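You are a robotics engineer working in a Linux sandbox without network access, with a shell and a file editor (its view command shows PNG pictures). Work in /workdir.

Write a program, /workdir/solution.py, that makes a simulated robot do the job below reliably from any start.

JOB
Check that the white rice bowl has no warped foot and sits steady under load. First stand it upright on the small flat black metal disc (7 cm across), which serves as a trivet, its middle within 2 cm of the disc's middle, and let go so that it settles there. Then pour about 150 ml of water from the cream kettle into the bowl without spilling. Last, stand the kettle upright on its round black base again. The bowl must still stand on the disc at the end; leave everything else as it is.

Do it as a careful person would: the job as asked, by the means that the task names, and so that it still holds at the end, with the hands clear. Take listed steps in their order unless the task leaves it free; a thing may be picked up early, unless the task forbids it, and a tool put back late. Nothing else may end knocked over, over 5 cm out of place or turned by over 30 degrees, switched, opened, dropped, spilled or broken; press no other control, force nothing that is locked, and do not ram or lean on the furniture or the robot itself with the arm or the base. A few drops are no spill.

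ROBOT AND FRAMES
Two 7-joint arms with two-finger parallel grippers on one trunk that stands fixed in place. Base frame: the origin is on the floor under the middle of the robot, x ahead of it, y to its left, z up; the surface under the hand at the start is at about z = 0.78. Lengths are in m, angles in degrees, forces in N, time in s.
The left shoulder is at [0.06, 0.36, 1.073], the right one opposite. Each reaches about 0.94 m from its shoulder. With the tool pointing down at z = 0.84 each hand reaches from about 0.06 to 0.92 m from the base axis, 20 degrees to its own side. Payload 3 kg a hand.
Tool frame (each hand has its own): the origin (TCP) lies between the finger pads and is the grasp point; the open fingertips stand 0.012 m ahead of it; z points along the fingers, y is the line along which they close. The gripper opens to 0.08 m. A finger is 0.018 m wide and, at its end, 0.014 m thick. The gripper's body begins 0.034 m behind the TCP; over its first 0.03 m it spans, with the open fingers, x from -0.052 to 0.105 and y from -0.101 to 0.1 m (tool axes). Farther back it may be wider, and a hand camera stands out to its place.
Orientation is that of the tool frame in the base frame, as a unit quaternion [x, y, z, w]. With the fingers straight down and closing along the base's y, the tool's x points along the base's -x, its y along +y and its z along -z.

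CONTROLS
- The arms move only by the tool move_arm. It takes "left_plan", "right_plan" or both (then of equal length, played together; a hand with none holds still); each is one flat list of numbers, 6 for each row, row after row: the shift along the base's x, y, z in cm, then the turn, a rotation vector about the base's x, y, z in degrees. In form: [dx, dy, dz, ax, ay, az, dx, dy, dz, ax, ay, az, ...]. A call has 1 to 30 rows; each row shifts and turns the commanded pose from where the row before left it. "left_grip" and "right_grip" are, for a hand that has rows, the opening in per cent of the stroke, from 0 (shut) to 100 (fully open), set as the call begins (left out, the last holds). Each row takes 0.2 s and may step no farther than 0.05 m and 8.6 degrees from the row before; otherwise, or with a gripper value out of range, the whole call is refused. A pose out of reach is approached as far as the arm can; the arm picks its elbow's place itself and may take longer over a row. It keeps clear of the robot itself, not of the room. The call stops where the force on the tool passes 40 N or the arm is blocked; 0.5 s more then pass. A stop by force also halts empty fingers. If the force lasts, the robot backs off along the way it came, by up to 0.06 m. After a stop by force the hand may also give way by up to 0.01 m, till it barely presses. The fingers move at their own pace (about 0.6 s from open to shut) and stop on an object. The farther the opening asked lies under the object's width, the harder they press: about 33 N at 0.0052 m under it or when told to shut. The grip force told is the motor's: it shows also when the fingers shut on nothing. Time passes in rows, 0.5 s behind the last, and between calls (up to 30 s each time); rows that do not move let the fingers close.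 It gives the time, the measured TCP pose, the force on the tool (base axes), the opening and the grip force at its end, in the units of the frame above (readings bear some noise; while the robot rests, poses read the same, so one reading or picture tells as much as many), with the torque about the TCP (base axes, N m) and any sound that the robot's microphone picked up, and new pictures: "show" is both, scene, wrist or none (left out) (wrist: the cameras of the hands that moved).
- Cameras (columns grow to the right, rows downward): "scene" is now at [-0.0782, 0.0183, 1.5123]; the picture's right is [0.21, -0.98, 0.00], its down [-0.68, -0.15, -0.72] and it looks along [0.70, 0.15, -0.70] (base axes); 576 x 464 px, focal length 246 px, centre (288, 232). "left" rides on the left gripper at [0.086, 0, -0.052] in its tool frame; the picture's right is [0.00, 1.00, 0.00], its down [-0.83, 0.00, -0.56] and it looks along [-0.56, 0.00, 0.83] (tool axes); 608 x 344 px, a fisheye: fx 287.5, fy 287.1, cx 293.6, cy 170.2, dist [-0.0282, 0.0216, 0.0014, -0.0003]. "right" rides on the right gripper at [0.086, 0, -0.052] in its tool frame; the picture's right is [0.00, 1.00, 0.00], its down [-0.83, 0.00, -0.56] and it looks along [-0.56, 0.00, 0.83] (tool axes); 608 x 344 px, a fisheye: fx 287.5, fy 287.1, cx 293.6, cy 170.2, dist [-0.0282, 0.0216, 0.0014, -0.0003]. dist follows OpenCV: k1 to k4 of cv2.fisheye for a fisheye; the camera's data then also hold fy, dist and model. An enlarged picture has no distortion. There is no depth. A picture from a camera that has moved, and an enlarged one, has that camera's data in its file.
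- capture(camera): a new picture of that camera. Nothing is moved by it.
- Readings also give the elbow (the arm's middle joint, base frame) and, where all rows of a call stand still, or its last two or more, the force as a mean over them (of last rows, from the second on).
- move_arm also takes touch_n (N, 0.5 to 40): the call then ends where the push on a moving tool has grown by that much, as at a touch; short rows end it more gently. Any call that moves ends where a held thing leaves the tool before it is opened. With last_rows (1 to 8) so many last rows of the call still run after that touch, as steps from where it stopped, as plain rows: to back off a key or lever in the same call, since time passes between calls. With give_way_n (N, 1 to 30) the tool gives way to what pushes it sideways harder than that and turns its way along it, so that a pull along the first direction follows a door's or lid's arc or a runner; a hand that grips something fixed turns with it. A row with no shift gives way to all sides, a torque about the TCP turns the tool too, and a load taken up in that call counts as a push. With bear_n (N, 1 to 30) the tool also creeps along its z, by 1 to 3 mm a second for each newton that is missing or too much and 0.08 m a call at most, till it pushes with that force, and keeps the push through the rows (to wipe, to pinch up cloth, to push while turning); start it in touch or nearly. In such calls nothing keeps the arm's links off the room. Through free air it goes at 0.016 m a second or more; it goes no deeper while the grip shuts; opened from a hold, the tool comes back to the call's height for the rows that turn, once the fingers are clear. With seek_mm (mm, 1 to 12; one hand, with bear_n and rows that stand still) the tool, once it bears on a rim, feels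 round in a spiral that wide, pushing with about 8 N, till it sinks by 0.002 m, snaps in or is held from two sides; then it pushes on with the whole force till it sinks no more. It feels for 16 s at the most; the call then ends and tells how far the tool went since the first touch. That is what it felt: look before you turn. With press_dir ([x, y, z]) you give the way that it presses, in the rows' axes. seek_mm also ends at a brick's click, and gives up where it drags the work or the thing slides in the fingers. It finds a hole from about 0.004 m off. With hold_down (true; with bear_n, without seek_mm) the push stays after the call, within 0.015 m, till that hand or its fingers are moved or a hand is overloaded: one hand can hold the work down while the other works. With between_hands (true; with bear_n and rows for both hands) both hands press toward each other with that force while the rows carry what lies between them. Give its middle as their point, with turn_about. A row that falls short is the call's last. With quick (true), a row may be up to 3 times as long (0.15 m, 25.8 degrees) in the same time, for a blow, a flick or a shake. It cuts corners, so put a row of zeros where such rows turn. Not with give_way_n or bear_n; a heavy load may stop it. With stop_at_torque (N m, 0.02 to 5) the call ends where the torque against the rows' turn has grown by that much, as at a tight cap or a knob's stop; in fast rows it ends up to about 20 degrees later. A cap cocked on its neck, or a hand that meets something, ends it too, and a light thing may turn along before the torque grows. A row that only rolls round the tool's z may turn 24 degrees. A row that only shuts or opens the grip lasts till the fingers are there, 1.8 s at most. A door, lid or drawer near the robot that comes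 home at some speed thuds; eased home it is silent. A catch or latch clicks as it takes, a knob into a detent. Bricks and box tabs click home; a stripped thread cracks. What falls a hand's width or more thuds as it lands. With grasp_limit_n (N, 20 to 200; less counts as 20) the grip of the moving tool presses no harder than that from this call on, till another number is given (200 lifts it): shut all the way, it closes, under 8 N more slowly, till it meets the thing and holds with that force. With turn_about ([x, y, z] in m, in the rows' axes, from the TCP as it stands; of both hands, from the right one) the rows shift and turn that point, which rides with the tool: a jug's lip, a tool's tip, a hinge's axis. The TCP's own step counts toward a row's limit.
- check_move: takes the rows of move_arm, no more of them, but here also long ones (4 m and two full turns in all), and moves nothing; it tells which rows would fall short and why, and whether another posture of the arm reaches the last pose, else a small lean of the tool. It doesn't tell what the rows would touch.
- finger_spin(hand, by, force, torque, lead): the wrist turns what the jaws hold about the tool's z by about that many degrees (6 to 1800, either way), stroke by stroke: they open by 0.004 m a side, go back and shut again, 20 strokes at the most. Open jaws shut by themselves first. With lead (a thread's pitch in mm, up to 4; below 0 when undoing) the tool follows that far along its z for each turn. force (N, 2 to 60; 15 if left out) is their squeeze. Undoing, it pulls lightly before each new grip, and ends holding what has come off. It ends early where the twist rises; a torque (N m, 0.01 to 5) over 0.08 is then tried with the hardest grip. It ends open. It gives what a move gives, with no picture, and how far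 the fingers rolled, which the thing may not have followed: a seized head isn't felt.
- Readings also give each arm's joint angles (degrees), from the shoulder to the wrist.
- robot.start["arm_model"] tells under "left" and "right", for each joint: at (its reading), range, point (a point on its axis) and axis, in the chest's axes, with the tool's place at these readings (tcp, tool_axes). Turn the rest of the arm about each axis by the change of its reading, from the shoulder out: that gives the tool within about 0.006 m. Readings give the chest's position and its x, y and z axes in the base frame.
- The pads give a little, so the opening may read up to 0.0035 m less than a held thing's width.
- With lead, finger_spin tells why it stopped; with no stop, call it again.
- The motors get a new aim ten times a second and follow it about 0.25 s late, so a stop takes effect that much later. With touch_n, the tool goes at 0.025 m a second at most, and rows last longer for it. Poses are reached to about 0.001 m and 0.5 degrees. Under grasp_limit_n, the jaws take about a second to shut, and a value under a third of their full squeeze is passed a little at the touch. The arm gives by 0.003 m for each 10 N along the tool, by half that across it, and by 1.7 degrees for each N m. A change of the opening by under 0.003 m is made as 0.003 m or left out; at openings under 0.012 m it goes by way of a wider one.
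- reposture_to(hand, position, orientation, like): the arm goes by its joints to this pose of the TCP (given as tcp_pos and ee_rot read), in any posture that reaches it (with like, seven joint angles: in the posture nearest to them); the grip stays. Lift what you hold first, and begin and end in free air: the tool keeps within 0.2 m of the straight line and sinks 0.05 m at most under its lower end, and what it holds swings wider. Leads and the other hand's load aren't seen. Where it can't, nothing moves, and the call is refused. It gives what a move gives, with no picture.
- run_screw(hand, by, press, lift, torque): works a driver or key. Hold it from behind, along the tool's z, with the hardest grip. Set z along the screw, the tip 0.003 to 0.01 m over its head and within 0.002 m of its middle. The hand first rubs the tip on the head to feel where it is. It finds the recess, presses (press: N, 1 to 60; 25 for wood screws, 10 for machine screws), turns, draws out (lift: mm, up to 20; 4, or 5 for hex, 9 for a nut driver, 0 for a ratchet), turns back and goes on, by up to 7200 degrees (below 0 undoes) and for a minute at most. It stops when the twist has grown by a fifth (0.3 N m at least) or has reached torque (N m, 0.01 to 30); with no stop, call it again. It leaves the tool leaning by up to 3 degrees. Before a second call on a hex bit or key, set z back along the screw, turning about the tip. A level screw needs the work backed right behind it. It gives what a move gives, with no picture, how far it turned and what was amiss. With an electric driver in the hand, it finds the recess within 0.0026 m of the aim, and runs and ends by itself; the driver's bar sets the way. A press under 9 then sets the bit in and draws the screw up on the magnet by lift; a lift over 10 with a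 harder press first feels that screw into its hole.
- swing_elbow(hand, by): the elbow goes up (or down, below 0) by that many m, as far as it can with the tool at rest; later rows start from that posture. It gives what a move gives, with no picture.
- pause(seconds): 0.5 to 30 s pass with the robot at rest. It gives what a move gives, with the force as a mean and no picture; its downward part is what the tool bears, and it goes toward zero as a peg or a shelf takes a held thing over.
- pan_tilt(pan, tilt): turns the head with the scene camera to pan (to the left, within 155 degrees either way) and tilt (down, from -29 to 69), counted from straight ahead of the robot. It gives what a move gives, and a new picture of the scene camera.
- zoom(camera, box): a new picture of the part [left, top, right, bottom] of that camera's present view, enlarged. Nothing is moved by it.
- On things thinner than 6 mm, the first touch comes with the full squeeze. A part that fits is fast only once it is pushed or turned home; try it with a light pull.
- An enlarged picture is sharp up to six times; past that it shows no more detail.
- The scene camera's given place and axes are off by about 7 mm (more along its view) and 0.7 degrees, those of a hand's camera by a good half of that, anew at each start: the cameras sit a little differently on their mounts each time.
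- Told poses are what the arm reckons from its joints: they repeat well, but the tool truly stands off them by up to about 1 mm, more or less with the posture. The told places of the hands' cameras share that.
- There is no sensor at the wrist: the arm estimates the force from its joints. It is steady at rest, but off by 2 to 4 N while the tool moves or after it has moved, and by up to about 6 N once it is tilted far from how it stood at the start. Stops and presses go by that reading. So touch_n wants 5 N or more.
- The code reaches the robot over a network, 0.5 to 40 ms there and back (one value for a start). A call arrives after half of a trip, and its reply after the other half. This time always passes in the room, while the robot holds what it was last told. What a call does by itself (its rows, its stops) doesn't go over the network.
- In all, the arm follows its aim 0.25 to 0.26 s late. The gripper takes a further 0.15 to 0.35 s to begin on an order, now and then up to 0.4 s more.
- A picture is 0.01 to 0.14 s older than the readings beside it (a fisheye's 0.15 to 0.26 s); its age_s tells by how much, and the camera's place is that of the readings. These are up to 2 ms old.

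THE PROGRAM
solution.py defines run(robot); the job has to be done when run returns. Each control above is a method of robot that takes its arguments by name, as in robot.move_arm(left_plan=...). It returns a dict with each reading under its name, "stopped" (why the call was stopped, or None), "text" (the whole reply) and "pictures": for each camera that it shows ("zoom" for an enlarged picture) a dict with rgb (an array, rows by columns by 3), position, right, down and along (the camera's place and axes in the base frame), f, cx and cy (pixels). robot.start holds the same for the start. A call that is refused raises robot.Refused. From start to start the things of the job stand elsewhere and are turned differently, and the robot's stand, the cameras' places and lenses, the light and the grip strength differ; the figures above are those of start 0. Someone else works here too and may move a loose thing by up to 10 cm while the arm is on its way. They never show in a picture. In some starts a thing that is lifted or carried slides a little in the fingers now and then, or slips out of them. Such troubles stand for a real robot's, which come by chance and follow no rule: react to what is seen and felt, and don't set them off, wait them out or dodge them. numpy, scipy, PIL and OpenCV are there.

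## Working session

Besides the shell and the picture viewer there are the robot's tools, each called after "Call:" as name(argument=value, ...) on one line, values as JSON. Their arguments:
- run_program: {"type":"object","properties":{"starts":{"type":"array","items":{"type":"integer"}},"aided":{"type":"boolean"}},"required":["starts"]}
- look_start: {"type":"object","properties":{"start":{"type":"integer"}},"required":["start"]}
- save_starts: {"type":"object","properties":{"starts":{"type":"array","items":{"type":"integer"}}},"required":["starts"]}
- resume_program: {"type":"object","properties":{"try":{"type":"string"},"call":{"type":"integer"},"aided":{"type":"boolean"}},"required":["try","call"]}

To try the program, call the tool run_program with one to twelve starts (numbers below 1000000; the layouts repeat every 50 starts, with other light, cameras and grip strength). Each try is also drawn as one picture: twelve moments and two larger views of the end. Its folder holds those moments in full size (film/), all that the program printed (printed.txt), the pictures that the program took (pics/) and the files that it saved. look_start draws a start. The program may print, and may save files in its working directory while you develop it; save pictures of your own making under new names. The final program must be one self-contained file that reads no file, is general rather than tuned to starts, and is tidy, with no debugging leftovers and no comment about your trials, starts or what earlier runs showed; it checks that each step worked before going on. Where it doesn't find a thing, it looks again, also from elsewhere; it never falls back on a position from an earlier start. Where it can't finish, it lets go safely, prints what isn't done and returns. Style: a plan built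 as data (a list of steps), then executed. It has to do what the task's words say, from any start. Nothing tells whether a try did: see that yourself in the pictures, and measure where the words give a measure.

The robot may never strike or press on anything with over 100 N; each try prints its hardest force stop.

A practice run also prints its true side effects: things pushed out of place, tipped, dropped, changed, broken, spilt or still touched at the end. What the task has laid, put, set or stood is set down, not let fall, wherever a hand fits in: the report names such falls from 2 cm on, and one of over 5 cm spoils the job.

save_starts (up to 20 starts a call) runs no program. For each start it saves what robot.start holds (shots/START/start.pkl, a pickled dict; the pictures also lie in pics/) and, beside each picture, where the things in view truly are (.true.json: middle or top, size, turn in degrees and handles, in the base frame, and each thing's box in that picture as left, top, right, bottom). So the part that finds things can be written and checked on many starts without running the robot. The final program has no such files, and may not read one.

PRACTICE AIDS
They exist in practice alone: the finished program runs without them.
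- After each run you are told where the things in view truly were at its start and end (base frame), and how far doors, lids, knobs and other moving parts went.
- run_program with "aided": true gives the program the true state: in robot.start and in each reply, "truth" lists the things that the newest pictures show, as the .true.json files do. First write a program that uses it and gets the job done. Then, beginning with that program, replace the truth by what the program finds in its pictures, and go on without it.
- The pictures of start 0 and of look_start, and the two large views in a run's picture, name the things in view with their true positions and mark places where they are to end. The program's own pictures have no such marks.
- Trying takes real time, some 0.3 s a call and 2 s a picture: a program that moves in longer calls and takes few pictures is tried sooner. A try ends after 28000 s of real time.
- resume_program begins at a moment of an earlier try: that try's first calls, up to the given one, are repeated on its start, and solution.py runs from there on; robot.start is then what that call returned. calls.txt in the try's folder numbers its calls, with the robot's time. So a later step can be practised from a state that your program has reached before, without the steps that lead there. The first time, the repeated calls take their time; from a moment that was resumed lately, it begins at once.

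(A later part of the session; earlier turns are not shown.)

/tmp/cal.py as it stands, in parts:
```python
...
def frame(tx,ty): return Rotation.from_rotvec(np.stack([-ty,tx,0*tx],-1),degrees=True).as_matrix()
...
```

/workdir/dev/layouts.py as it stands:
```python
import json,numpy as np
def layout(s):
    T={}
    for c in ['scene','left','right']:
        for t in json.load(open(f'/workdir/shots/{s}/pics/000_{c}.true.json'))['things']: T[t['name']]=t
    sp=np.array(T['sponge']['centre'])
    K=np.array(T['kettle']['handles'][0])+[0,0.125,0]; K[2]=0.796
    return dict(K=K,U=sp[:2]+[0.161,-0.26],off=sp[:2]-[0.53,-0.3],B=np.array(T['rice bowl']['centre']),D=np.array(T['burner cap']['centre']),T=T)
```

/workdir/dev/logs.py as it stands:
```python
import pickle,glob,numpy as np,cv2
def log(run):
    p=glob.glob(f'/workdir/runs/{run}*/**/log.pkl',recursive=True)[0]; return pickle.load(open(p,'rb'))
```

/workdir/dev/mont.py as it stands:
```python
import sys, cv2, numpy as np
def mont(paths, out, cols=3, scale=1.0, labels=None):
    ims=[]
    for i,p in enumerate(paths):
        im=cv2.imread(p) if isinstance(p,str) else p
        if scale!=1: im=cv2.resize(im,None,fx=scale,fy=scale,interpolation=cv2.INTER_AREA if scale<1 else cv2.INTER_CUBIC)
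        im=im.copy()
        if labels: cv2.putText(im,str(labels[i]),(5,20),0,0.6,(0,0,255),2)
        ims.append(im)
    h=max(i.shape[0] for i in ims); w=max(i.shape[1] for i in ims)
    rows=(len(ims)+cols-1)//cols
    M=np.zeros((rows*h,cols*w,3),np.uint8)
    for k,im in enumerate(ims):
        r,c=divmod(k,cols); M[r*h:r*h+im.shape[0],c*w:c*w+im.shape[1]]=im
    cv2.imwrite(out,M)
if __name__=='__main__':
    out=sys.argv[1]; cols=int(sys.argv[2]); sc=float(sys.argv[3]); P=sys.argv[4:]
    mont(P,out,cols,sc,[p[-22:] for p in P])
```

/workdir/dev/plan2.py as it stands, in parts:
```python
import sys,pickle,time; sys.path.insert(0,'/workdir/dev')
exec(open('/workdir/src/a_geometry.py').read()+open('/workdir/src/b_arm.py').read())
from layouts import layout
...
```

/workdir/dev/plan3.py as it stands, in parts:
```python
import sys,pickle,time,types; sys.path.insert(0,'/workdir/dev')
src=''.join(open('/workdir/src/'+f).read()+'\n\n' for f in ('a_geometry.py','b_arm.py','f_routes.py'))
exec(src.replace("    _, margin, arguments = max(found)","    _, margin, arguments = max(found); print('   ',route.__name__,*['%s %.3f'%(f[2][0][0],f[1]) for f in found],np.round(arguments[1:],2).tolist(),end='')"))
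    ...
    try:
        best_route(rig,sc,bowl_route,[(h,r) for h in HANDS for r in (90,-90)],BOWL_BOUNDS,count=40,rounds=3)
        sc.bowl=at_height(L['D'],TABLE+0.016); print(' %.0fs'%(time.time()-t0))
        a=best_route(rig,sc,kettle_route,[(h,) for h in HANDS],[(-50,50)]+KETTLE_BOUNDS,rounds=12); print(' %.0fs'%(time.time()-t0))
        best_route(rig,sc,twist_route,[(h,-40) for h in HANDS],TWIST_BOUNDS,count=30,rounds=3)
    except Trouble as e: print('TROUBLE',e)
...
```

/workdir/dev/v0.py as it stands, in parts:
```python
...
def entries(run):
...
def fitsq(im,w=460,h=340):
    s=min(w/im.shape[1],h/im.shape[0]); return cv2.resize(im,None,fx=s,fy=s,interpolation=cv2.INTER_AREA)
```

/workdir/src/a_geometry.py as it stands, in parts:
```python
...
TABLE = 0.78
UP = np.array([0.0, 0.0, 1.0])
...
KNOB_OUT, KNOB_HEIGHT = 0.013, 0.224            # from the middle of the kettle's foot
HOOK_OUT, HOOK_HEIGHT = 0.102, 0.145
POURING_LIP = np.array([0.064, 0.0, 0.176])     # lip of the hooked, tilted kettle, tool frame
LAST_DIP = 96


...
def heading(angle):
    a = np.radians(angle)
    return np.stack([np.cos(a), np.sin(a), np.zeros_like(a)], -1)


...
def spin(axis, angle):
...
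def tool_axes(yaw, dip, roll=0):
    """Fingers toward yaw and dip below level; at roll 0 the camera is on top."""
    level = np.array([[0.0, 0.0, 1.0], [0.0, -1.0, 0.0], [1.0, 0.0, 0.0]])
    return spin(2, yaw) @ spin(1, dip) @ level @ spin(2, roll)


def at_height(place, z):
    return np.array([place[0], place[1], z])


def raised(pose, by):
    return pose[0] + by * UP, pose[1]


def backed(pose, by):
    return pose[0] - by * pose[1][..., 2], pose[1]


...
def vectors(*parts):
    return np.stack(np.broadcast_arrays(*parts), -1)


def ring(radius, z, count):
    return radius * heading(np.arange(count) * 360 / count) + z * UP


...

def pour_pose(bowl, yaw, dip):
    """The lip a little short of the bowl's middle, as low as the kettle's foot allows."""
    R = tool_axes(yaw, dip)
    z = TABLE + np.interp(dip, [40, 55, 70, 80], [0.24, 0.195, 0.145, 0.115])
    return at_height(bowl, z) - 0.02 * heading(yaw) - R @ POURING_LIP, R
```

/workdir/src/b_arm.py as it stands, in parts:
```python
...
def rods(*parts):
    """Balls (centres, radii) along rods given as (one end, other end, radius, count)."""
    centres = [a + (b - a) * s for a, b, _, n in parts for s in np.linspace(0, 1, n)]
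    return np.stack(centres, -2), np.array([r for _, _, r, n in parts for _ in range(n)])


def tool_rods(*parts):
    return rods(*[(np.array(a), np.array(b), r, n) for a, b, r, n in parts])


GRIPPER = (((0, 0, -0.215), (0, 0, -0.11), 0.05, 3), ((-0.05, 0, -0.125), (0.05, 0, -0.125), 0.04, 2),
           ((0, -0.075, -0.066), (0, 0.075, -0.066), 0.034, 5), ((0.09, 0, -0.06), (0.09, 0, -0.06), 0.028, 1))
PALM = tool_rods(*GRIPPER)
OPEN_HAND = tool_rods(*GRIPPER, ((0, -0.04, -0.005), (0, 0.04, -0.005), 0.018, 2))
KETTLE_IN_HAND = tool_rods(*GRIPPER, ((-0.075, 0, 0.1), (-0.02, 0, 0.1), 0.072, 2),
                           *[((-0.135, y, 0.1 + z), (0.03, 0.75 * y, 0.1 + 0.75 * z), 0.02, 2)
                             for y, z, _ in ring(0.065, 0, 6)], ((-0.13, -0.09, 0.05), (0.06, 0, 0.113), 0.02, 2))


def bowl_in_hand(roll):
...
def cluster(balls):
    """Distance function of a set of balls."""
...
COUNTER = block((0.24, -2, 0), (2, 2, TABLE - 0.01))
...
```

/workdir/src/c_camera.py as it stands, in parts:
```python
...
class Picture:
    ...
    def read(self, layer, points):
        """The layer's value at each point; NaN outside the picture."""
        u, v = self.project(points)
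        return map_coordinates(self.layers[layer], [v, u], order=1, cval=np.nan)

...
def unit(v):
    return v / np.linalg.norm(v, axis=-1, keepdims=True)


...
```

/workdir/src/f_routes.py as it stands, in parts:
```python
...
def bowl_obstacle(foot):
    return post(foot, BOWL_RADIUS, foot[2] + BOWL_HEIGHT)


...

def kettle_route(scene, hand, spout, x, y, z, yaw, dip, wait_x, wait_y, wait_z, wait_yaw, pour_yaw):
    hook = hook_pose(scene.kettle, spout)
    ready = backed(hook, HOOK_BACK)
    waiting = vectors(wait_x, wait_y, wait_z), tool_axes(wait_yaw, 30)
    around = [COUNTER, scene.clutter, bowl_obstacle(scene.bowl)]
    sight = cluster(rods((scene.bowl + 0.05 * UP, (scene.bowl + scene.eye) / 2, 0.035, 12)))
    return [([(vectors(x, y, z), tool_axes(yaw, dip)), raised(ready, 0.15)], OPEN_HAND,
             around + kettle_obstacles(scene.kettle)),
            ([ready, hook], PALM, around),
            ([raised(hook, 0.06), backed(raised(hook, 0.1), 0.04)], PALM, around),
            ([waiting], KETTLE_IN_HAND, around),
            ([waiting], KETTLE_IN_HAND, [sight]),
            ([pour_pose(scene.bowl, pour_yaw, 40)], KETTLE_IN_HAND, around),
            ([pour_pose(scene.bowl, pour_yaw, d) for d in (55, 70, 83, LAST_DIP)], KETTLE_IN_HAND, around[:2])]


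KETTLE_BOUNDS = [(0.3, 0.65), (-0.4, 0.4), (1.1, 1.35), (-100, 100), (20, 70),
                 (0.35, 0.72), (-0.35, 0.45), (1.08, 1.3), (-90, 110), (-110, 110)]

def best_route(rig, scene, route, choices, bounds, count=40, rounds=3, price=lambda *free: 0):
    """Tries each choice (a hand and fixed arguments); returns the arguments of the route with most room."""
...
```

View /tmp/m.png

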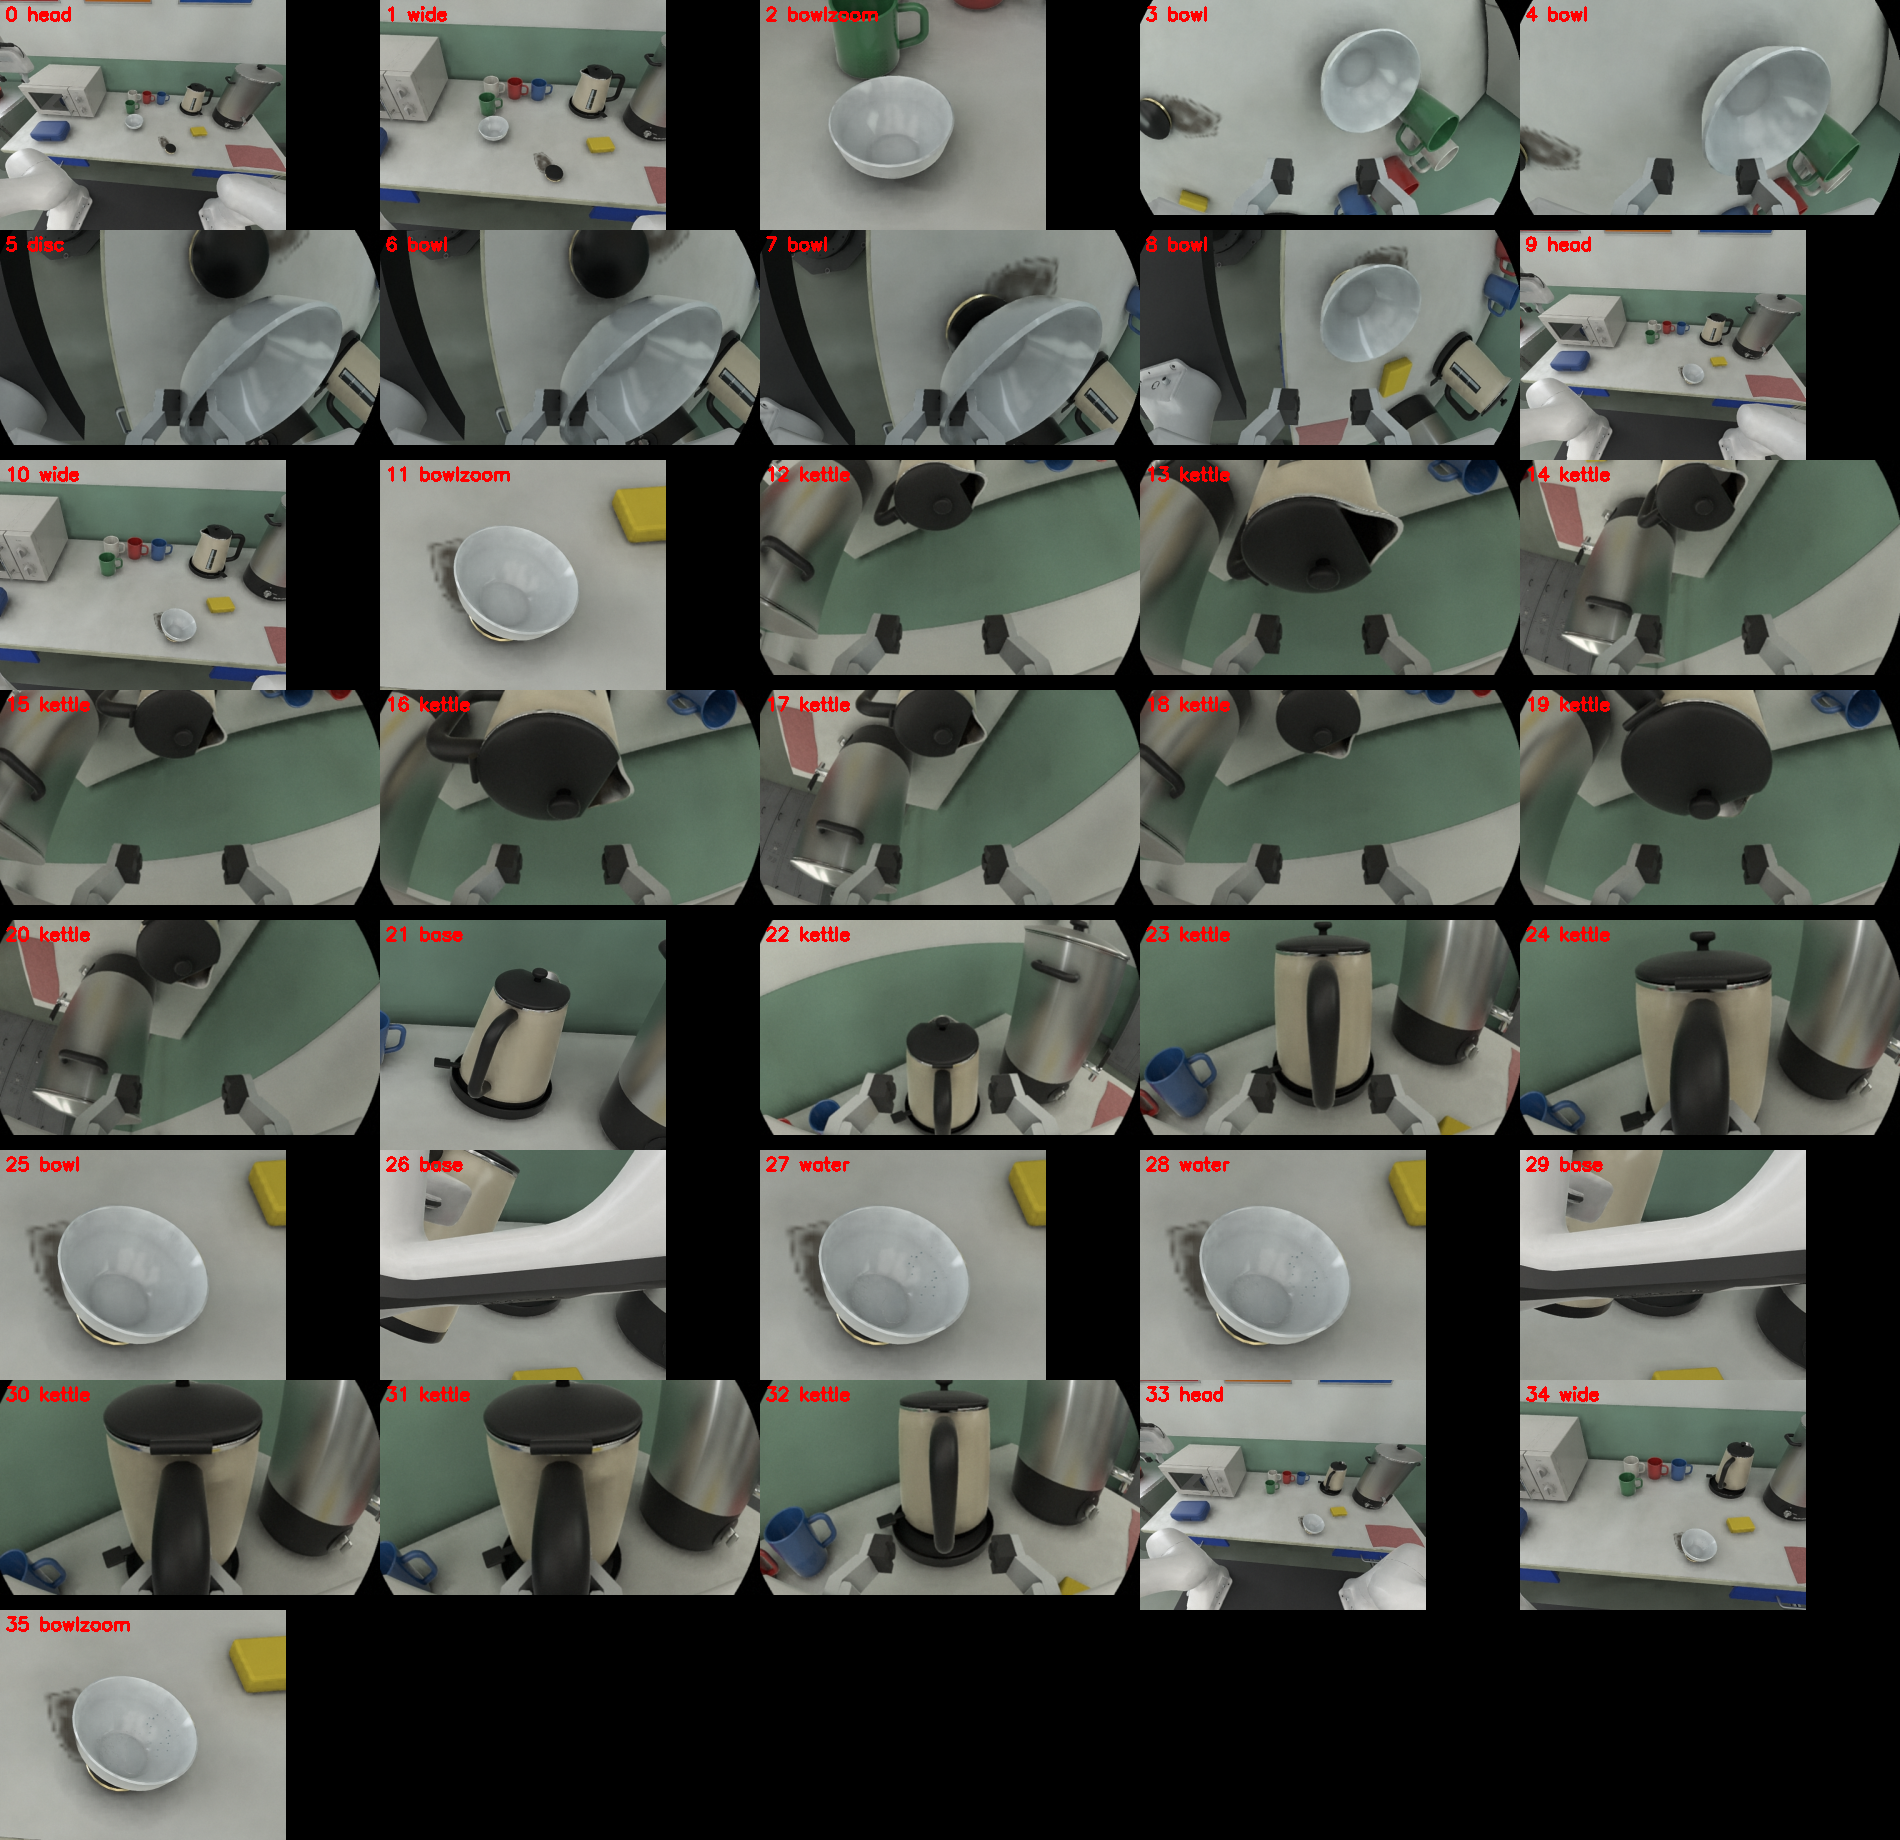

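```bash
cd /workdir; export OMP_NUM_THREADS=1; cat > /tmp/a.py <<'E'
exec(open('/workdir/dev/v0.py').read())
E=entries('020_start54')
for i,e in enumerate(E): print(i,e['tag'],e['hand'],e['call'],e['rd']['t'],end='; ')
S=[0,3,4,5,6,9,13,14,15,16,17]
mont([fitsq(np.asarray(E[i]['pic']['rgb'])[:,:,::-1],608,344) for i in S],'/tmp/m.png',3,labels=[f"{i} {E[i]['tag']}" for i in S])
E
python /tmp/a.py | cut -c1-2500
```

```text
0 inhand right 7 179.9; 1 inhand right 10 182.1; 2 inhand right 13 184.1; 3 inhand right 16 186.2; 4 inhand right 19 189.0; 5 inhand right 22 195.4; 6 inhand right 25 201.0; 7 inhand right 31 208.3; 8 inhand right 37 215.4; 9 inhand right 43 222.1; 10 inhand right 49 228.8; 11 inhand right 55 235.4; 12 inhand right 61 241.9; 13 inhand right 67 248.4; 14 z None 68 248.4; 15 inhand right 71 255.8; 16 z None 72 255.8; 17 inhand right 75 262.0; 
```

View /tmp/m.png

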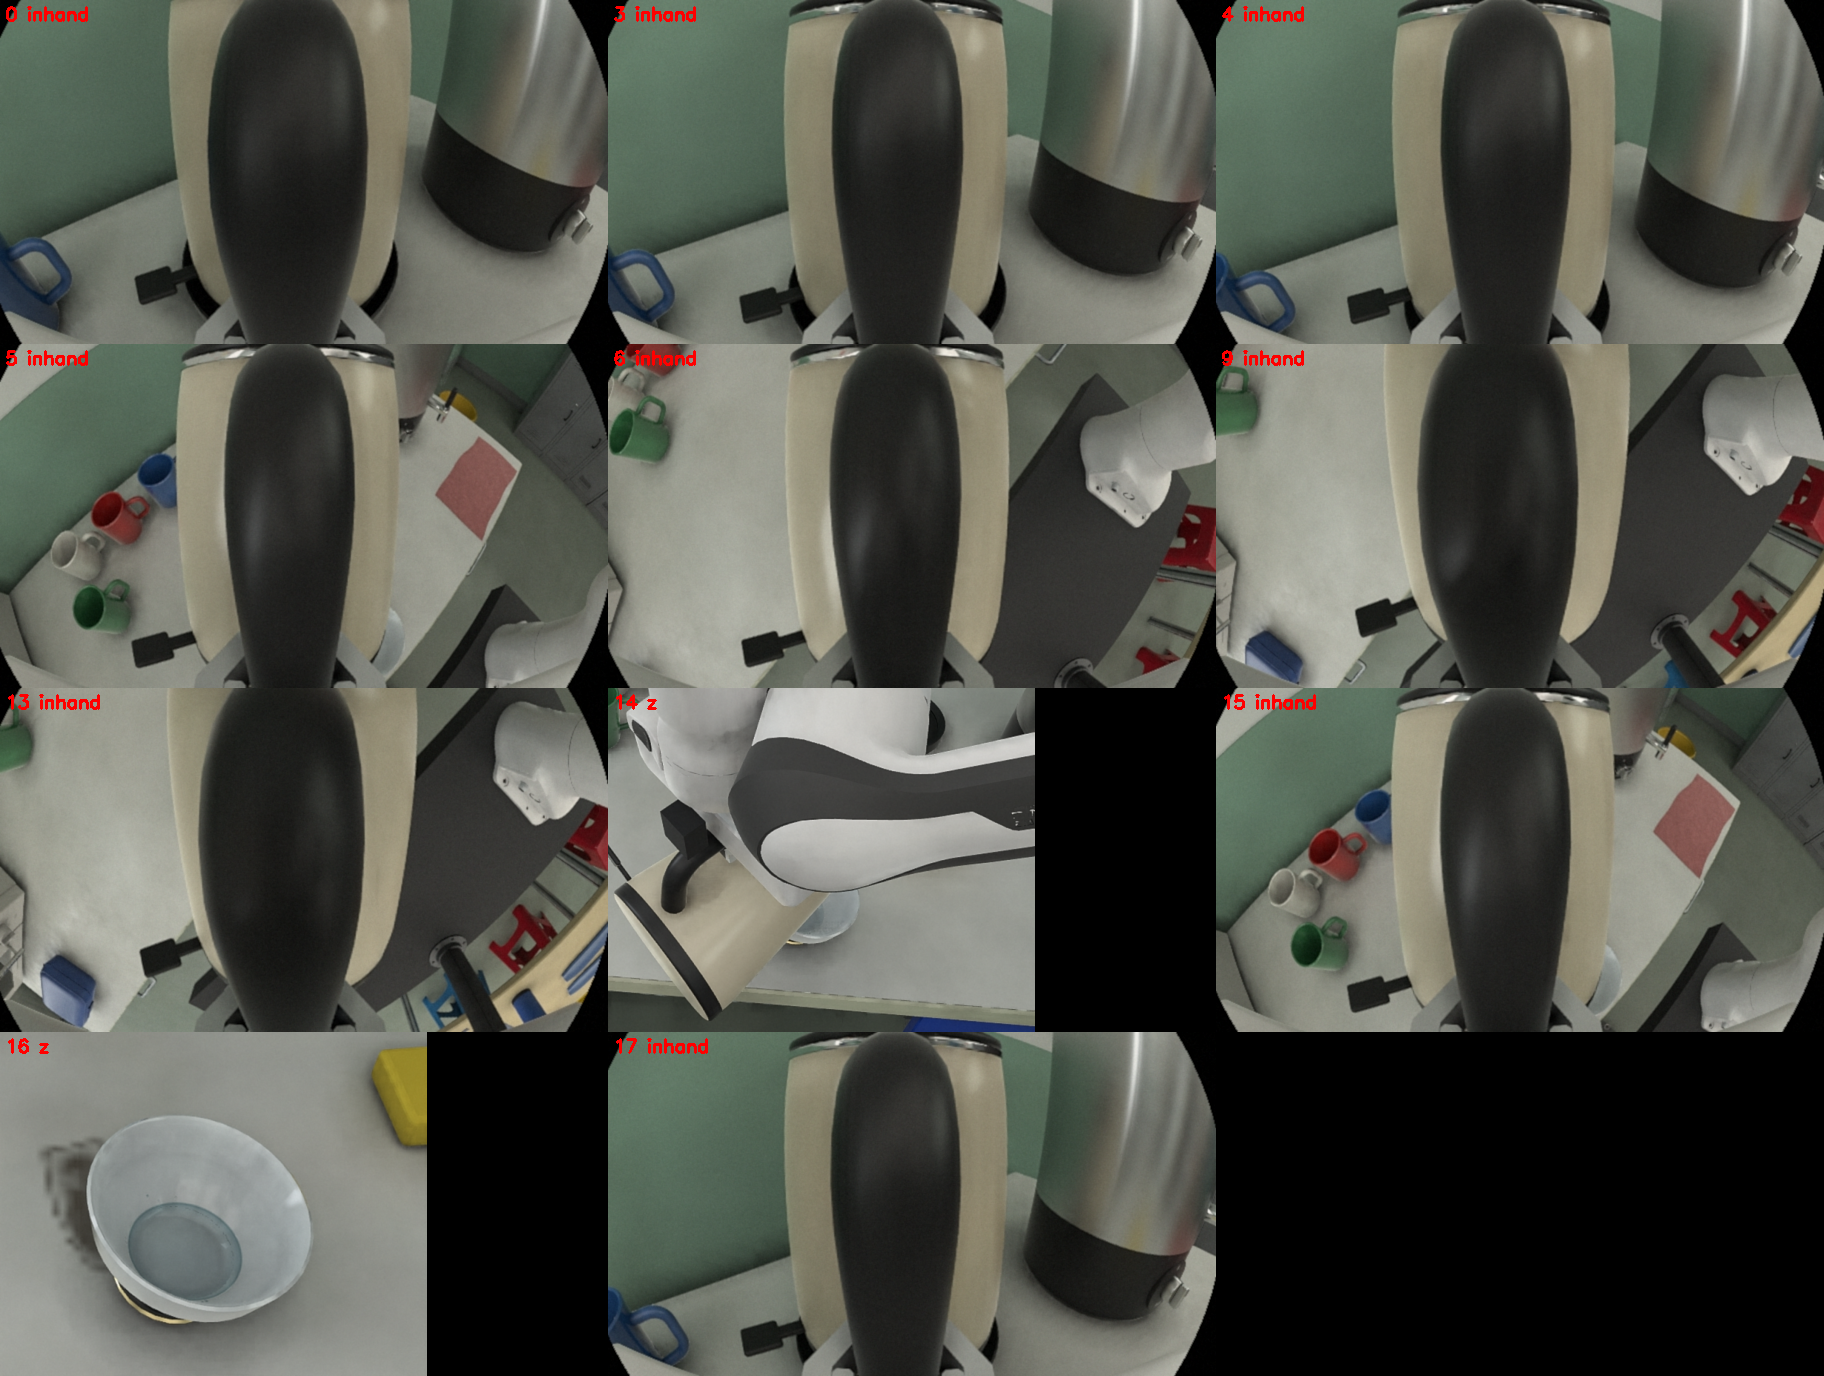

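```bash
cd /workdir; export OMP_NUM_THREADS=1; grep -h SOUND runs/*/printed.txt | head -3; python - <<'E'
import re
def sub(f,a,b):
    s=open(f).read(); assert a in s,(f,a); open(f,'w').write(s.replace(a,b))
sub('src/a_geometry.py','''HOOK_OUT, HOOK_HEIGHT = 0.102, 0.145
POURING_LIP = np.array([0.064, 0.0, 0.176])     # lip of the hooked, tilted kettle, tool frame
LAST_DIP = 96
''','''HOOK_OUT, HOOK_HEIGHT = 0.102, 0.105
LIP = np.array([0.0775, 0.0, 0.184])
BAR, BAR_IN_HAND = np.array([-0.125, 0.0, 0.113]), np.array([0.009, 0.0, -0.019])
WEDGED, SWUNG = 9.5, -4                         # how the hooked kettle leans in the hand
LAST_DIP = 96
''')
sub('src/a_geometry.py','''def pour_pose(bowl, yaw, dip):
    """The lip a little short of the bowl's middle, as low as the kettle's foot allows."""
    R = tool_axes(yaw, dip)
    z = TABLE + np.interp(dip, [40, 55, 70, 80], [0.24, 0.195, 0.145, 0.115])
    return at_height(bowl, z) - 0.02 * heading(yaw) - R @ POURING_LIP, R
''','''def hooked_kettle(lean, slide=0.0, swivel=0.0, roll=0.0):
    """The pose of the hooked kettle in the tool frame."""
    R = tool_axes(0, -lean, roll).swapaxes(-1, -2) @ spin(2, swivel)
    return BAR_IN_HAND - R @ BAR - R[..., 2] * np.asarray(slide)[..., None], R


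def pour_pose(bowl, yaw, dip):
    """The lip a little short of the bowl's middle, as low as the kettle's foot allows.
    The kettle swings over in the hand as its weight passes under the handle."""
    R = tool_axes(yaw, dip)
    foot, axes = hooked_kettle(np.interp(dip, [57, 71], [WEDGED, SWUNG]))
    z = TABLE + np.interp(dip, [35, 55, 72, 82], [0.22, 0.15, 0.135, 0.118])
    return at_height(bowl, z) - 0.02 * heading(yaw) - R @ (foot + axes @ LIP), R
''')
sub('src/b_arm.py','''KETTLE_IN_HAND = tool_rods(*GRIPPER, ((-0.075, 0, 0.1), (-0.02, 0, 0.1), 0.072, 2),
                           *[((-0.135, y, 0.1 + z), (0.03, 0.75 * y, 0.1 + 0.75 * z), 0.02, 2)
                             for y, z, _ in ring(0.065, 0, 6)], ((-0.13, -0.09, 0.05), (0.06, 0, 0.113), 0.02, 2))

''','''

def kettle_in_hand(lean):
    p, R = hooked_kettle(lean)
    parts = [((0, 0, 0.075), (0, 0, 0.135), 0.07, 2), ((-0.06, 0.1, 0.02), (0.013, 0, 0.21), 0.02, 2),
             *zip(ring(0.065, 0.015, 6), ring(0.048, 0.185, 6), [0.02] * 6, [2] * 6)]
    return tool_rods(*GRIPPER, *[(p + R @ a, p + R @ b, r, n) for a, b, r, n in parts])

''')
sub('src/f_routes.py','''    waiting = vectors(wait_x, wait_y, wait_z), tool_axes(wait_yaw, 30)
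    around = [COUNTER, scene.clutter, bowl_obstacle(scene.bowl)]
    sight = cluster(rods((scene.bowl + 0.05 * UP, (scene.bowl + scene.eye) / 2, 0.035, 12)))
''','''    wedged = hook[0], tool_axes(spout, -WEDGED)
    waiting = vectors(wait_x, wait_y, wait_z), tool_axes(wait_yaw, 20)
    around = [COUNTER, scene.clutter, bowl_obstacle(scene.bowl)]
    view = unit(scene.eye - scene.bowl)
    sight = cluster(rods((scene.bowl + 0.03 * UP + 0.2 * view, scene.bowl + 0.6 * view, 0.03, 10)))
''')
sub('src/f_routes.py','''            ([ready, hook], PALM, around),
            ([raised(hook, 0.06), backed(raised(hook, 0.1), 0.04)], PALM, around),
            ([waiting], KETTLE_IN_HAND, around),
            ([waiting], KETTLE_IN_HAND, [sight]),
            ([pour_pose(scene.bowl, pour_yaw, 40)], KETTLE_IN_HAND, around),
            ([pour_pose(scene.bowl, pour_yaw, d) for d in (55, 70, 83, LAST_DIP)], KETTLE_IN_HAND, around[:2])]
''','''            ([ready, hook, wedged], PALM, around),
            ([raised(wedged, 0.04), backed(raised(hook, 0.1), 0.04)], PALM, around),
            ([waiting, pour_pose(scene.bowl, pour_yaw, 35)], kettle_in_hand(WEDGED), around),
            ([pour_pose(scene.bowl, pour_yaw, 55)], kettle_in_hand(WEDGED), around[:2]),
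            ([pour_pose(scene.bowl, pour_yaw, d) for d in (70, 83, LAST_DIP)], kettle_in_hand(SWUNG), around[:2] + [sight])]
''')
sub('src/f_routes.py','(-90, 110), (-110, 110)]','(-110, 110), (-150, 150)]')
sub('dev/plan3.py',"'b_arm.py',","'b_arm.py','c_camera.py',")
s=open('dev/plan3.py').read()
s=s.replace("        best_route(rig,sc,bowl_route","        #best_route(rig,sc,bowl_route").replace("; print(' %.0fs'%(time.time()-t0))\n","\n").replace("KETTLE_BOUNDS,rounds=12","KETTLE_BOUNDS,160,12").replace("        best_route(rig,sc,twist","        #best_route(rig,sc,twist")
open('dev/plan3.py','w').write(s)
exec(open('dev/v0.py').read())
for l in (9.5,-4): p,R=hooked_kettle(l); print(p,p+R@LIP)
for d in (35,45,55,63,72,82,96):
    p,R=pour_pose(np.array([0,0,0.796]),0,d); f,A=hooked_kettle(np.interp(d,[57,71],[WEDGED,SWUNG])); W=lambda x:p+R@(f+A@np.array(x))-TABLE*UP
    print(d,'tcp',p-TABLE*UP,'foot edge',W([0.08,0,0]),'body',W([0.066,0,0.14]),'lip',W(LIP),'knob',W([0.025,0,0.235]))
E
(python dev/plan3.py $(seq 0 2 39) > /tmp/p0.txt & python dev/plan3.py $(seq 1 2 39) > /tmp/p1.txt; wait); cat /tmp/p0.txt /tmp/p1.txt | sed 's/kettle_route//' | sort -n
```

```text
[-0.1231  0.      0.0856] [0.0456 0.     0.1924]
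[-0.095   0.      0.1136] [0.094  0.     0.1781]
35 tcp [-0.2038  0.      0.293 ] foot edge [-0.1472  0.      0.087 ] body [-0.059   0.      0.1967] lip [-0.02  0.    0.22] knob [-0.0217  0.      0.2932]
45 tcp [-0.1883  0.      0.2888] foot edge [-0.1683  0.      0.0761] body [-0.0625  0.      0.1688] lip [-0.02   0.     0.185] knob [-0.009   0.      0.2574]
55 tcp [-0.1677  0.      0.2815] foot edge [-0.185   0.      0.0685] body [-0.0647  0.      0.1414] lip [-0.02  0.    0.15] knob [0.0034 0.     0.2193]
63 tcp [-0.1647  0.      0.2799] foot edge [-0.188   0.      0.0679] body [-0.065   0.      0.1361] lip [-0.02    0.      0.1429] knob [0.0061 0.     0.2113]
72 tcp [-0.1644  0.      0.2753] foot edge [-0.1897  0.      0.0638] body [-0.0651  0.      0.1292] lip [-0.02   0.     0.135] knob [0.0076 0.     0.2028]
82 tcp [-0.1378  0.      0.2812] foot edge [-0.1995  0.      0.0773] body [-0.0654  0.      0.1201] lip [-0.02   0.     0.118] knob [0.019 0.    0.18 ]
96 tcp [-0.0948  0.      0.3049] foot edge [-0.204   0.      0.1219] body [-0.0636  0.      0.131 ] lip [-0.02   0.     0.118] knob [0.0328 0.     0.1687]
0 [0.587 0.112] [0.376 0.333] [ 0.79 -0.1 ]     l 0.021 r 0.021 [20.75, 0.47, 0.14, 1.14, 65.84, 56.12, 0.47, 0.01, 1.14, 80.11, 149.44] 11s
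1 [0.636 0.241] [0.333 0.413] [ 0.79 -0.08]     l 0.021 r -0.416 [18.57, 0.53, 0.27, 1.13, 88.72, 45.79, 0.52, 0.07, 1.14, 70.81, 150.0] 11s
2 [0.607 0.169] [0.371 0.134] [ 0.71 -0.09]     l 0.021 r 0.021 [21.89, 0.54, 0.25, 1.1, 84.75, 23.26, 0.39, 0.16, 1.15, 99.94, -131.43] 10s
3 [0.621 0.127] [0.481 0.113] [ 0.79 -0.07]     l 0.021 r 0.021 [23.75, 0.56, 0.07, 1.23, 47.84, 27.5, 0.38, 0.17, 1.15, 108.51, -126.44] 10s
4 [0.555 0.112] [ 0.379 -0.144] [ 0.79 -0.34]     l -0.005 r 0.016 [-42.0, 0.43, -0.4, 1.32, -1.56, 20.09, 0.36, -0.06, 1.3, -66.19, 148.83] 11s
5 [0.612 0.222] [0.433 0.04 ] [ 0.84 -0.25]     l 0.021 r 0.021 [-18.67, 0.47, -0.11, 1.17, -40.6, 21.4, 0.41, -0.18, 1.14, -90.2, 139.32] 11s
6 [0.541 0.239] [0.371 0.037] [ 0.79 -0.2 ]     l 0.021 r 0.021 [8.9, 0.53, 0.32, 1.12, 97.48, 28.72, 0.41, 0.16, 1.08, 109.01, -141.25] 11s
7 [ 0.734 -0.045] [0.495 0.332] [ 0.84 -0.24]     l 0.021 r -0.036 [-3.29, 0.54, 0.11, 1.24, 60.95, 35.45, 0.53, 0.02, 1.12, 75.88, 116.92] 11s
8 [0.652 0.328] [0.403 0.279] [ 0.88 -0.19]     l 0.021 r -0.031 [-4.84, 0.58, 0.4, 1.15, 84.96, 20.27, 0.42, -0.19, 1.08, 25.91, 144.53] 11s
9 [0.775 0.202] [0.363 0.291] [ 0.88 -0.09]     l 0.021 r 0.021 [10.75, 0.44, 0.19, 1.2, 77.24, 62.17, 0.61, 0.15, 1.22, 75.08, 150.0] 11s
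10 [ 0.669 -0.053] [ 0.421 -0.044] [ 0.88 -0.19]     l 0.021 r 0.021 [-30.45, 0.49, -0.39, 1.35, -4.28, 21.12, 0.46, -0.18, 1.18, -66.73, 127.15] 11s
11 [0.664 0.042] [0.342 0.037] [ 0.79 -0.16]     l 0.021 r 0.021 [9.53, 0.52, 0.28, 1.12, 80.12, 21.46, 0.4, 0.13, 1.13, 90.0, -150.0] 11s
12 [0.571 0.076] [0.373 0.214] [ 0.79 -0.12]     l 0.021 r 0.021 [12.48, 0.51, 0.29, 1.17, 100.0, 49.39, 0.36, -0.18, 1.11, 27.55, 147.72] 11s
13 [ 0.654 -0.075] [0.537 0.219] [ 0.84 -0.29]     l 0.021 r 0.021 [-38.92, 0.6, -0.06, 1.1, -42.43, 23.85, 0.35, -0.21, 1.16, -81.42, 121.85] 11s
14 [0.566 0.415] [0.337 0.394] [ 0.83 -0.09]     l 0.021 r 0.008 [13.0, 0.57, 0.23, 1.12, 82.56, 24.6, 0.53, 0.24, 1.1, 103.94, 150.0] 11s
15 [0.415 0.208] [0.42  0.013] [ 0.75 -0.19]     l 0.021 r 0.021 [18.31, 0.62, 0.2, 1.33, 60.35, 49.41, 0.37, 0.23, 1.2, 98.13, -143.44] 11s
16 [0.606 0.137] [0.436 0.174] [ 0.88 -0.14]     l 0.021 r 0.021 [-28.34, 0.51, -0.2, 1.19, -64.63, 29.49, 0.4, -0.27, 1.08, -110.0, 135.34] 11s
17 [0.572 0.234] [0.41  0.186] [ 0.79 -0.19]     l 0.021 r 0.021 [-38.1, 0.44, -0.32, 1.22, -84.01, 21.14, 0.37, -0.17, 1.08, -109.27, 140.57] 11s
18 [0.643 0.044] [ 0.402 -0.124] [ 0.84 -0.26]     l 0.018 r 0.021 [-33.87, 0.41, -0.4, 1.17, -24.4, 63.61, 0.47, -0.05, 1.3, -68.19, -105.89] 11s
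19 [0.526 0.304] [0.436 0.454] [ 0.79 -0.04]     l 0.021 r -1.251 [28.32, 0.59, 0.14, 1.23, 84.2, 60.62, 0.55, 0.22, 1.11, 97.58, 126.09] 11s
20 [0.718 0.13 ] [0.464 0.32 ] [ 0.83 -0.14]     l 0.021 r -0.042 [10.05, 0.54, 0.32, 1.1, 96.18, 36.31, 0.58, -0.03, 1.09, 61.93, 127.19] 11s
21 [ 0.638 -0.031] [ 0.419 -0.148] [ 0.79 -0.27]     l -0.001 r 0.005 [-38.01, 0.32, -0.4, 1.33, -4.08, 49.44, 0.37, 0.11, 1.19, 4.75, -108.63] 12s
22 [0.721 0.114] [0.414 0.291] [ 0.86 -0.14]     l 0.021 r -0.032 [8.58, 0.49, 0.11, 1.19, 64.98, 45.58, 0.49, 0.02, 1.09, 90.2, 138.35] 12s
23 [0.62  0.072] [0.317 0.223] [ 0.79 -0.13]     l 0.021 r 0.021 [15.83, 0.58, 0.18, 1.19, 71.76, 22.86, 0.53, 0.2, 1.09, 101.82, -148.14] 12s
24 [0.617 0.254] [0.332 0.318] [ 0.79 -0.01]     l 0.021 r 0.021 [33.08, 0.65, 0.16, 1.11, 66.89, 31.02, 0.35, -0.05, 1.15, 66.38, 150.0] 11s
25 [ 0.655 -0.087] [ 0.465 -0.102] [ 0.79 -0.3 ]     l 0.011 r -0.004 [-10.92, 0.34, -0.38, 1.32, -48.07, 47.71, 0.59, 0.02, 1.2, 7.23, -90.99] 12s
26 [0.617 0.167] [0.379 0.462] [ 0.79 -0.09]     l 0.021 r -0.571 [18.04, 0.55, 0.2, 1.16, 82.17, 43.06, 0.49, 0.02, 1.19, 58.77, 136.26] 11s
27 [0.493 0.231] [0.462 0.415] [ 0.79 -0.14]     l 0.021 r -0.449 [9.33, 0.53, 0.34, 1.12, 97.64, 34.92, 0.56, 0.14, 1.12, 91.2, 128.17] 11s
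28 [0.592 0.143] [0.373 0.376] [ 0.79 -0.17]     l 0.021 r 0.012 [10.31, 0.53, 0.15, 1.14, 74.45, 49.9, 0.53, 0.0, 1.1, 61.72, 146.31] 10s
29 [0.684 0.088] [0.481 0.176] [ 0.84 -0.18]     l 0.021 r -0.001 [3.01, 0.62, 0.16, 1.2, 44.98, 26.92, 0.4, 0.25, 1.21, 103.59, -150.0] 11s
30 [0.636 0.19 ] [0.412 0.055] [ 0.84 -0.09]     l 0.021 r 0.021 [-0.02, 0.4, -0.38, 1.26, -54.66, 41.97, 0.37, -0.09, 1.08, -75.77, 138.1] 11s
31 [0.666 0.1  ] [0.43  0.343] [ 0.79 -0.12]     l 0.021 r 0.021 [18.72, 0.56, 0.08, 1.15, 62.21, 35.07, 0.58, 0.02, 1.08, 66.35, 135.24] 10s
32 [0.552 0.025] [0.352 0.311] [ 0.7  -0.19]     l 0.021 r 0.021 [10.53, 0.54, 0.09, 1.12, 58.7, 26.83, 0.48, -0.12, 1.12, 35.94, 150.0] 11s
33 [0.678 0.018] [ 0.503 -0.146] [ 0.84 -0.28]     l -0.042 r -0.005 [-41.78, 0.32, -0.4, 1.35, -8.11, 69.84, 0.72, -0.21, 1.21, -21.76, -93.51] 12s
34 [0.608 0.113] [0.485 0.384] [ 0.72 -0.14]     l 0.021 r -0.407 [19.68, 0.47, 0.17, 1.18, 70.28, 50.8, 0.56, 0.2, 1.18, 96.67, 118.54] 11s
35 [0.506 0.062] [0.356 0.209] [ 0.7  -0.14]     l 0.021 r 0.021 [21.6, 0.41, 0.22, 1.29, 100.0, 55.3, 0.5, -0.03, 1.11, 65.93, 149.38] 11s
36 [0.664 0.062] [0.475 0.294] [ 0.79 -0.2 ]     l 0.021 r -0.030 [3.62, 0.54, 0.09, 1.13, 55.75, 41.83, 0.62, 0.21, 1.16, 81.05, 121.91] 11s
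37 [0.547 0.105] [ 0.321 -0.119] [ 0.79 -0.25]     l 0.021 r 0.021 [-49.54, 0.59, -0.27, 1.22, -99.48, 63.17, 0.43, -0.02, 1.11, -90.48, -150.0] 11s
38 [0.426 0.221] [0.373 0.049] [ 0.72 -0.14]     l 0.021 r 0.021 [17.34, 0.63, 0.29, 1.12, 79.37, 21.43, 0.42, 0.22, 1.13, 110.0, -137.81] 10s
39 [0.682 0.033] [0.439 0.163] [ 0.79 -0.23]     l 0.021 r 0.021 [-36.45, 0.47, -0.39, 1.17, -90.71, 20.0, 0.4, -0.13, 1.1, -109.91, 134.27] 11s
```

```bash
cd /workdir; export OMP_NUM_THREADS=1; cat > /tmp/a.py <<'E'
exec(open('/workdir/dev/v0.py').read())
G=log('018_start54')
for i in (0,21,24,32,35): print(G['log'][i]['T']['kettle base'])
for k,v in G['log'][35]['T'].items(): print(k,list(v.keys()))
for r in sorted(glob.glob('runs/01[0-7]*')): print(r,len(glob.glob(r+'/pics/*zoom*.png')),[f.split('/')[-1] for f in glob.glob(r+'/**/*.pkl',recursive=True)])
E
python /tmp/a.py; cat dev/e9.py; cat runs/017_start3/printed.txt | tail -20
```

```text
{'name': 'kettle base', 'centre': [0.79, -0.338, 0.791], 'size': [0.179, 0.179, 0.023], 'yaw': -90.0, 'tilt': 0, 'foot_top_z': [0.78, 0.803]}
{'name': 'kettle base', 'centre': [0.79, -0.338, 0.791], 'size': [0.179, 0.179, 0.023], 'yaw': -90.0, 'tilt': 0, 'foot_top_z': [0.78, 0.803]}
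{'name': 'kettle base', 'centre': [0.79, -0.338, 0.791], 'size': [0.179, 0.179, 0.023], 'yaw': -90.0, 'tilt': 0, 'foot_top_z': [0.78, 0.803]}
{'name': 'kettle base', 'centre': [0.791, -0.338, 0.791], 'size': [0.179, 0.179, 0.023], 'yaw': -91.0, 'tilt': 0, 'foot_top_z': [0.78, 0.803]}
{'name': 'kettle base', 'centre': [0.791, -0.338, 0.791], 'size': [0.179, 0.179, 0.023], 'yaw': -91.0, 'tilt': 0, 'foot_top_z': [0.78, 0.803]}
rice bowl ['name', 'centre', 'size', 'yaw', 'tilt', 'foot_top_z']
burner cap ['name', 'centre', 'size', 'yaw', 'tilt', 'foot_top_z']
kettle ['name', 'centre', 'size', 'yaw', 'tilt', 'foot_top_z', 'handles']
urn tap lever ['name', 'centre', 'handles', 'moves', 'axis', 'pivot', 'now', 'shut_open']
sponge ['name', 'centre', 'corners', 'top_z']
kettle lid ['name', 'centre', 'handles', 'moves', 'axis', 'pivot', 'now', 'shut_open']
urn heat dial ['name', 'centre', 'handles', 'moves', 'axis', 'pivot', 'now', 'shut_open']
kettle switch ['name', 'centre', 'handles', 'moves', 'axis', 'pivot', 'now', 'shut_open']
urn ['name', 'centre', 'size', 'yaw', 'tilt', 'foot_top_z', 'handles']
kettle base ['name', 'centre', 'size', 'yaw', 'tilt', 'foot_top_z']
tea towel ['name', 'centre', 'corners', 'top_z', 'own_corners', 'lies_open']
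microwave power dial ['name', 'centre', 'handles', 'moves', 'axis', 'pivot', 'now', 'shut_open']
urn lid ['name', 'centre', 'size', 'yaw', 'tilt', 'foot_top_z', 'handles']
mug ['name', 'centre', 'size', 'yaw', 'tilt', 'foot_top_z', 'handles']
microwave timer dial ['name', 'centre', 'handles', 'moves', 'axis', 'pivot', 'now', 'shut_open']
tea table right drawer ['name', 'centre', 'handles', 'moves', 'axis', 'now', 'shut_open']
runs/010_start3 2 []
runs/011_start3 22 []
runs/012_start3 21 []
runs/013_start3 21 []
runs/014_start3 5 []
runs/015_start3 40 []
runs/016_start3 21 []
runs/017_start3 4 []
def run(robot):
    robot.start['arm_model']=pickle.load(open('/workdir/shots/3/start.pkl','rb'))['arm_model']
    b=Bot(robot); h='right'
    B=np.array([0.483,0.117,0.83])
    arr=lambda p:{k:(np.array(v) if isinstance(v,list) else v) for k,v in p.items()}
    sc=arr(robot.capture(camera='scene')['pictures']['scene'])
    py=70; P=np.array([B[0],B[1],0.89])-0.045*heading(py)
    def weigh(n):
        w=[]
        for i in range(n):
            b.through(h,*poses(np.array([[*(P+[0,-0.1,0.1]),py,50,0],[*(P+[0,-0.18,0.15]),py,40,0]]),LIP),w=3,v=0.02)
            w.append(b.upd(robot.pause(seconds=2))['right_mean force'][2])
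        print('weigh',w,b.s['right_mean force'])
    weigh(6); zoom_at(robot,'scene',sc,B+0.02*UP,0.1)
    b.through(h,*poses(np.array([[*P,py,60,0],[*P,py,79,0]]),LIP),w=2,v=0.02)
    for dip in np.arange(80,87.1,1):
        rep=b.through(h,*poses(np.array([[*P,py,dip,0]]),LIP),w=2,v=0.02); t0=rep['t']
        log=[rep['right_ft_force'][2]]
        for s in (0.5,0.5,0.5,0.5,1.5,1.5,2.5):
            rep=b.upd(robot.pause(seconds=s)); log.append(rep['right_mean force'][2])
        print(dip,np.round((np.array(log)-log[-1])*102),round(rep['t']-t0,1))
    robot.pause(seconds=4)
    b.through(h,*poses(np.array([[*P,py,60,0]]),LIP),w=3,v=0.02)
    weigh(4); zoom_at(robot,'scene',sc,B+0.02*UP,0.1)
    R=tool_axes(-80,122,180); view=R@np.array([-0.56,0,0.83]); b.go('left',B+0.02*UP-view*0.3-R@np.array([0.086,0,-0.052]),R); robot.pause(seconds=1); robot.zoom(camera='left',box=[208,85,380,257])
weigh [-15.53, -13.93, -14.05, -13.58, -12.66, -14.55] [-1.1, 0.83, -14.55]
80.0 [-33.  -6.  -6.  -5.  -4.  -4.  -1.   0.] 11.1
81.0 [-21. -14. -12. -11.  -8.  -6.  -2.   0.] 11.2
82.0 [-56. -15.  -8.  -6.  -4.  -1.  -2.   0.] 11.1
83.0 [-65. -16. -10.  -9.  -7.  -4.  -3.   0.] 11.2
84.0 [-45. -27. -20. -18. -14.  -9.  -5.   0.] 11.1
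85.0 [242.  -4. -19. -13.  -8.  -5.  -2.   0.] 11.2
86.0 [-26.  -8.  -7.  -5.  -2.  -1.   1.   0.] 11.1
87.0 [-17.  -3.  -1.   0.   0.   0.   0.   0.] 11.1
weigh [-11.8, -13.71, -11.53, -12.12] [-0.47, 1.64, -12.12]
```

```bash
cd /workdir; export OMP_NUM_THREADS=1; ls runs/015_start3/pics | head -8; cat runs/015_start3/pics/*zoom.json | head -c 600; echo; python - <<'E'
import glob,sys
sys.path.insert(0,'dev'); from mont import mont
P=sorted(glob.glob('runs/015_start3/pics/*zoom*.png'))[::4]+sorted(glob.glob('runs/016_start3/pics/*zoom*.png'))[::3]+sorted(glob.glob('runs/017_start3/pics/*zoom*.png'))+sorted(glob.glob('runs/014_start3/pics/*zoom*.png'))
mont(P,'/tmp/m.png',7,0.45,[p[5:8]+' '+p.split('/')[-1][:3] for p in P])
E
```

```text
106_zoom.json
106_zoom.png
107_left.json
107_left.png
108_scene.json
108_scene.png
110_zoom.json
110_zoom.png
{"position": [0.4534, 0.2854, 1.2338], "right": [0.9837, 0.1797, -0.0049], "down": [0.1658, -0.8964, 0.4112], "along": [0.0695, -0.4054, -0.9115], "f": 1192.7, "cx": 306.5, "cy": 304.9, "age_s": 0.228}{"position": [0.4534, 0.2855, 1.2339], "right": [0.9837, 0.1797, -0.0048], "down": [0.1658, -0.8964, 0.4113], "along": [0.0695, -0.4054, -0.9115], "f": 1446.7, "cx": 304.5, "cy": 312.7, "age_s": 0.214}{"position": [-0.0739, -0.0127, 1.5182], "right": [-0.1404, -0.9901, 0.0001], "down": [-0.644, 0.0913, -0.7596], "along": [0.752, -0.1067, -0.6504], "f": 2032.4, "cx": 791.9, "cy": -152.2, "age_s": 
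```

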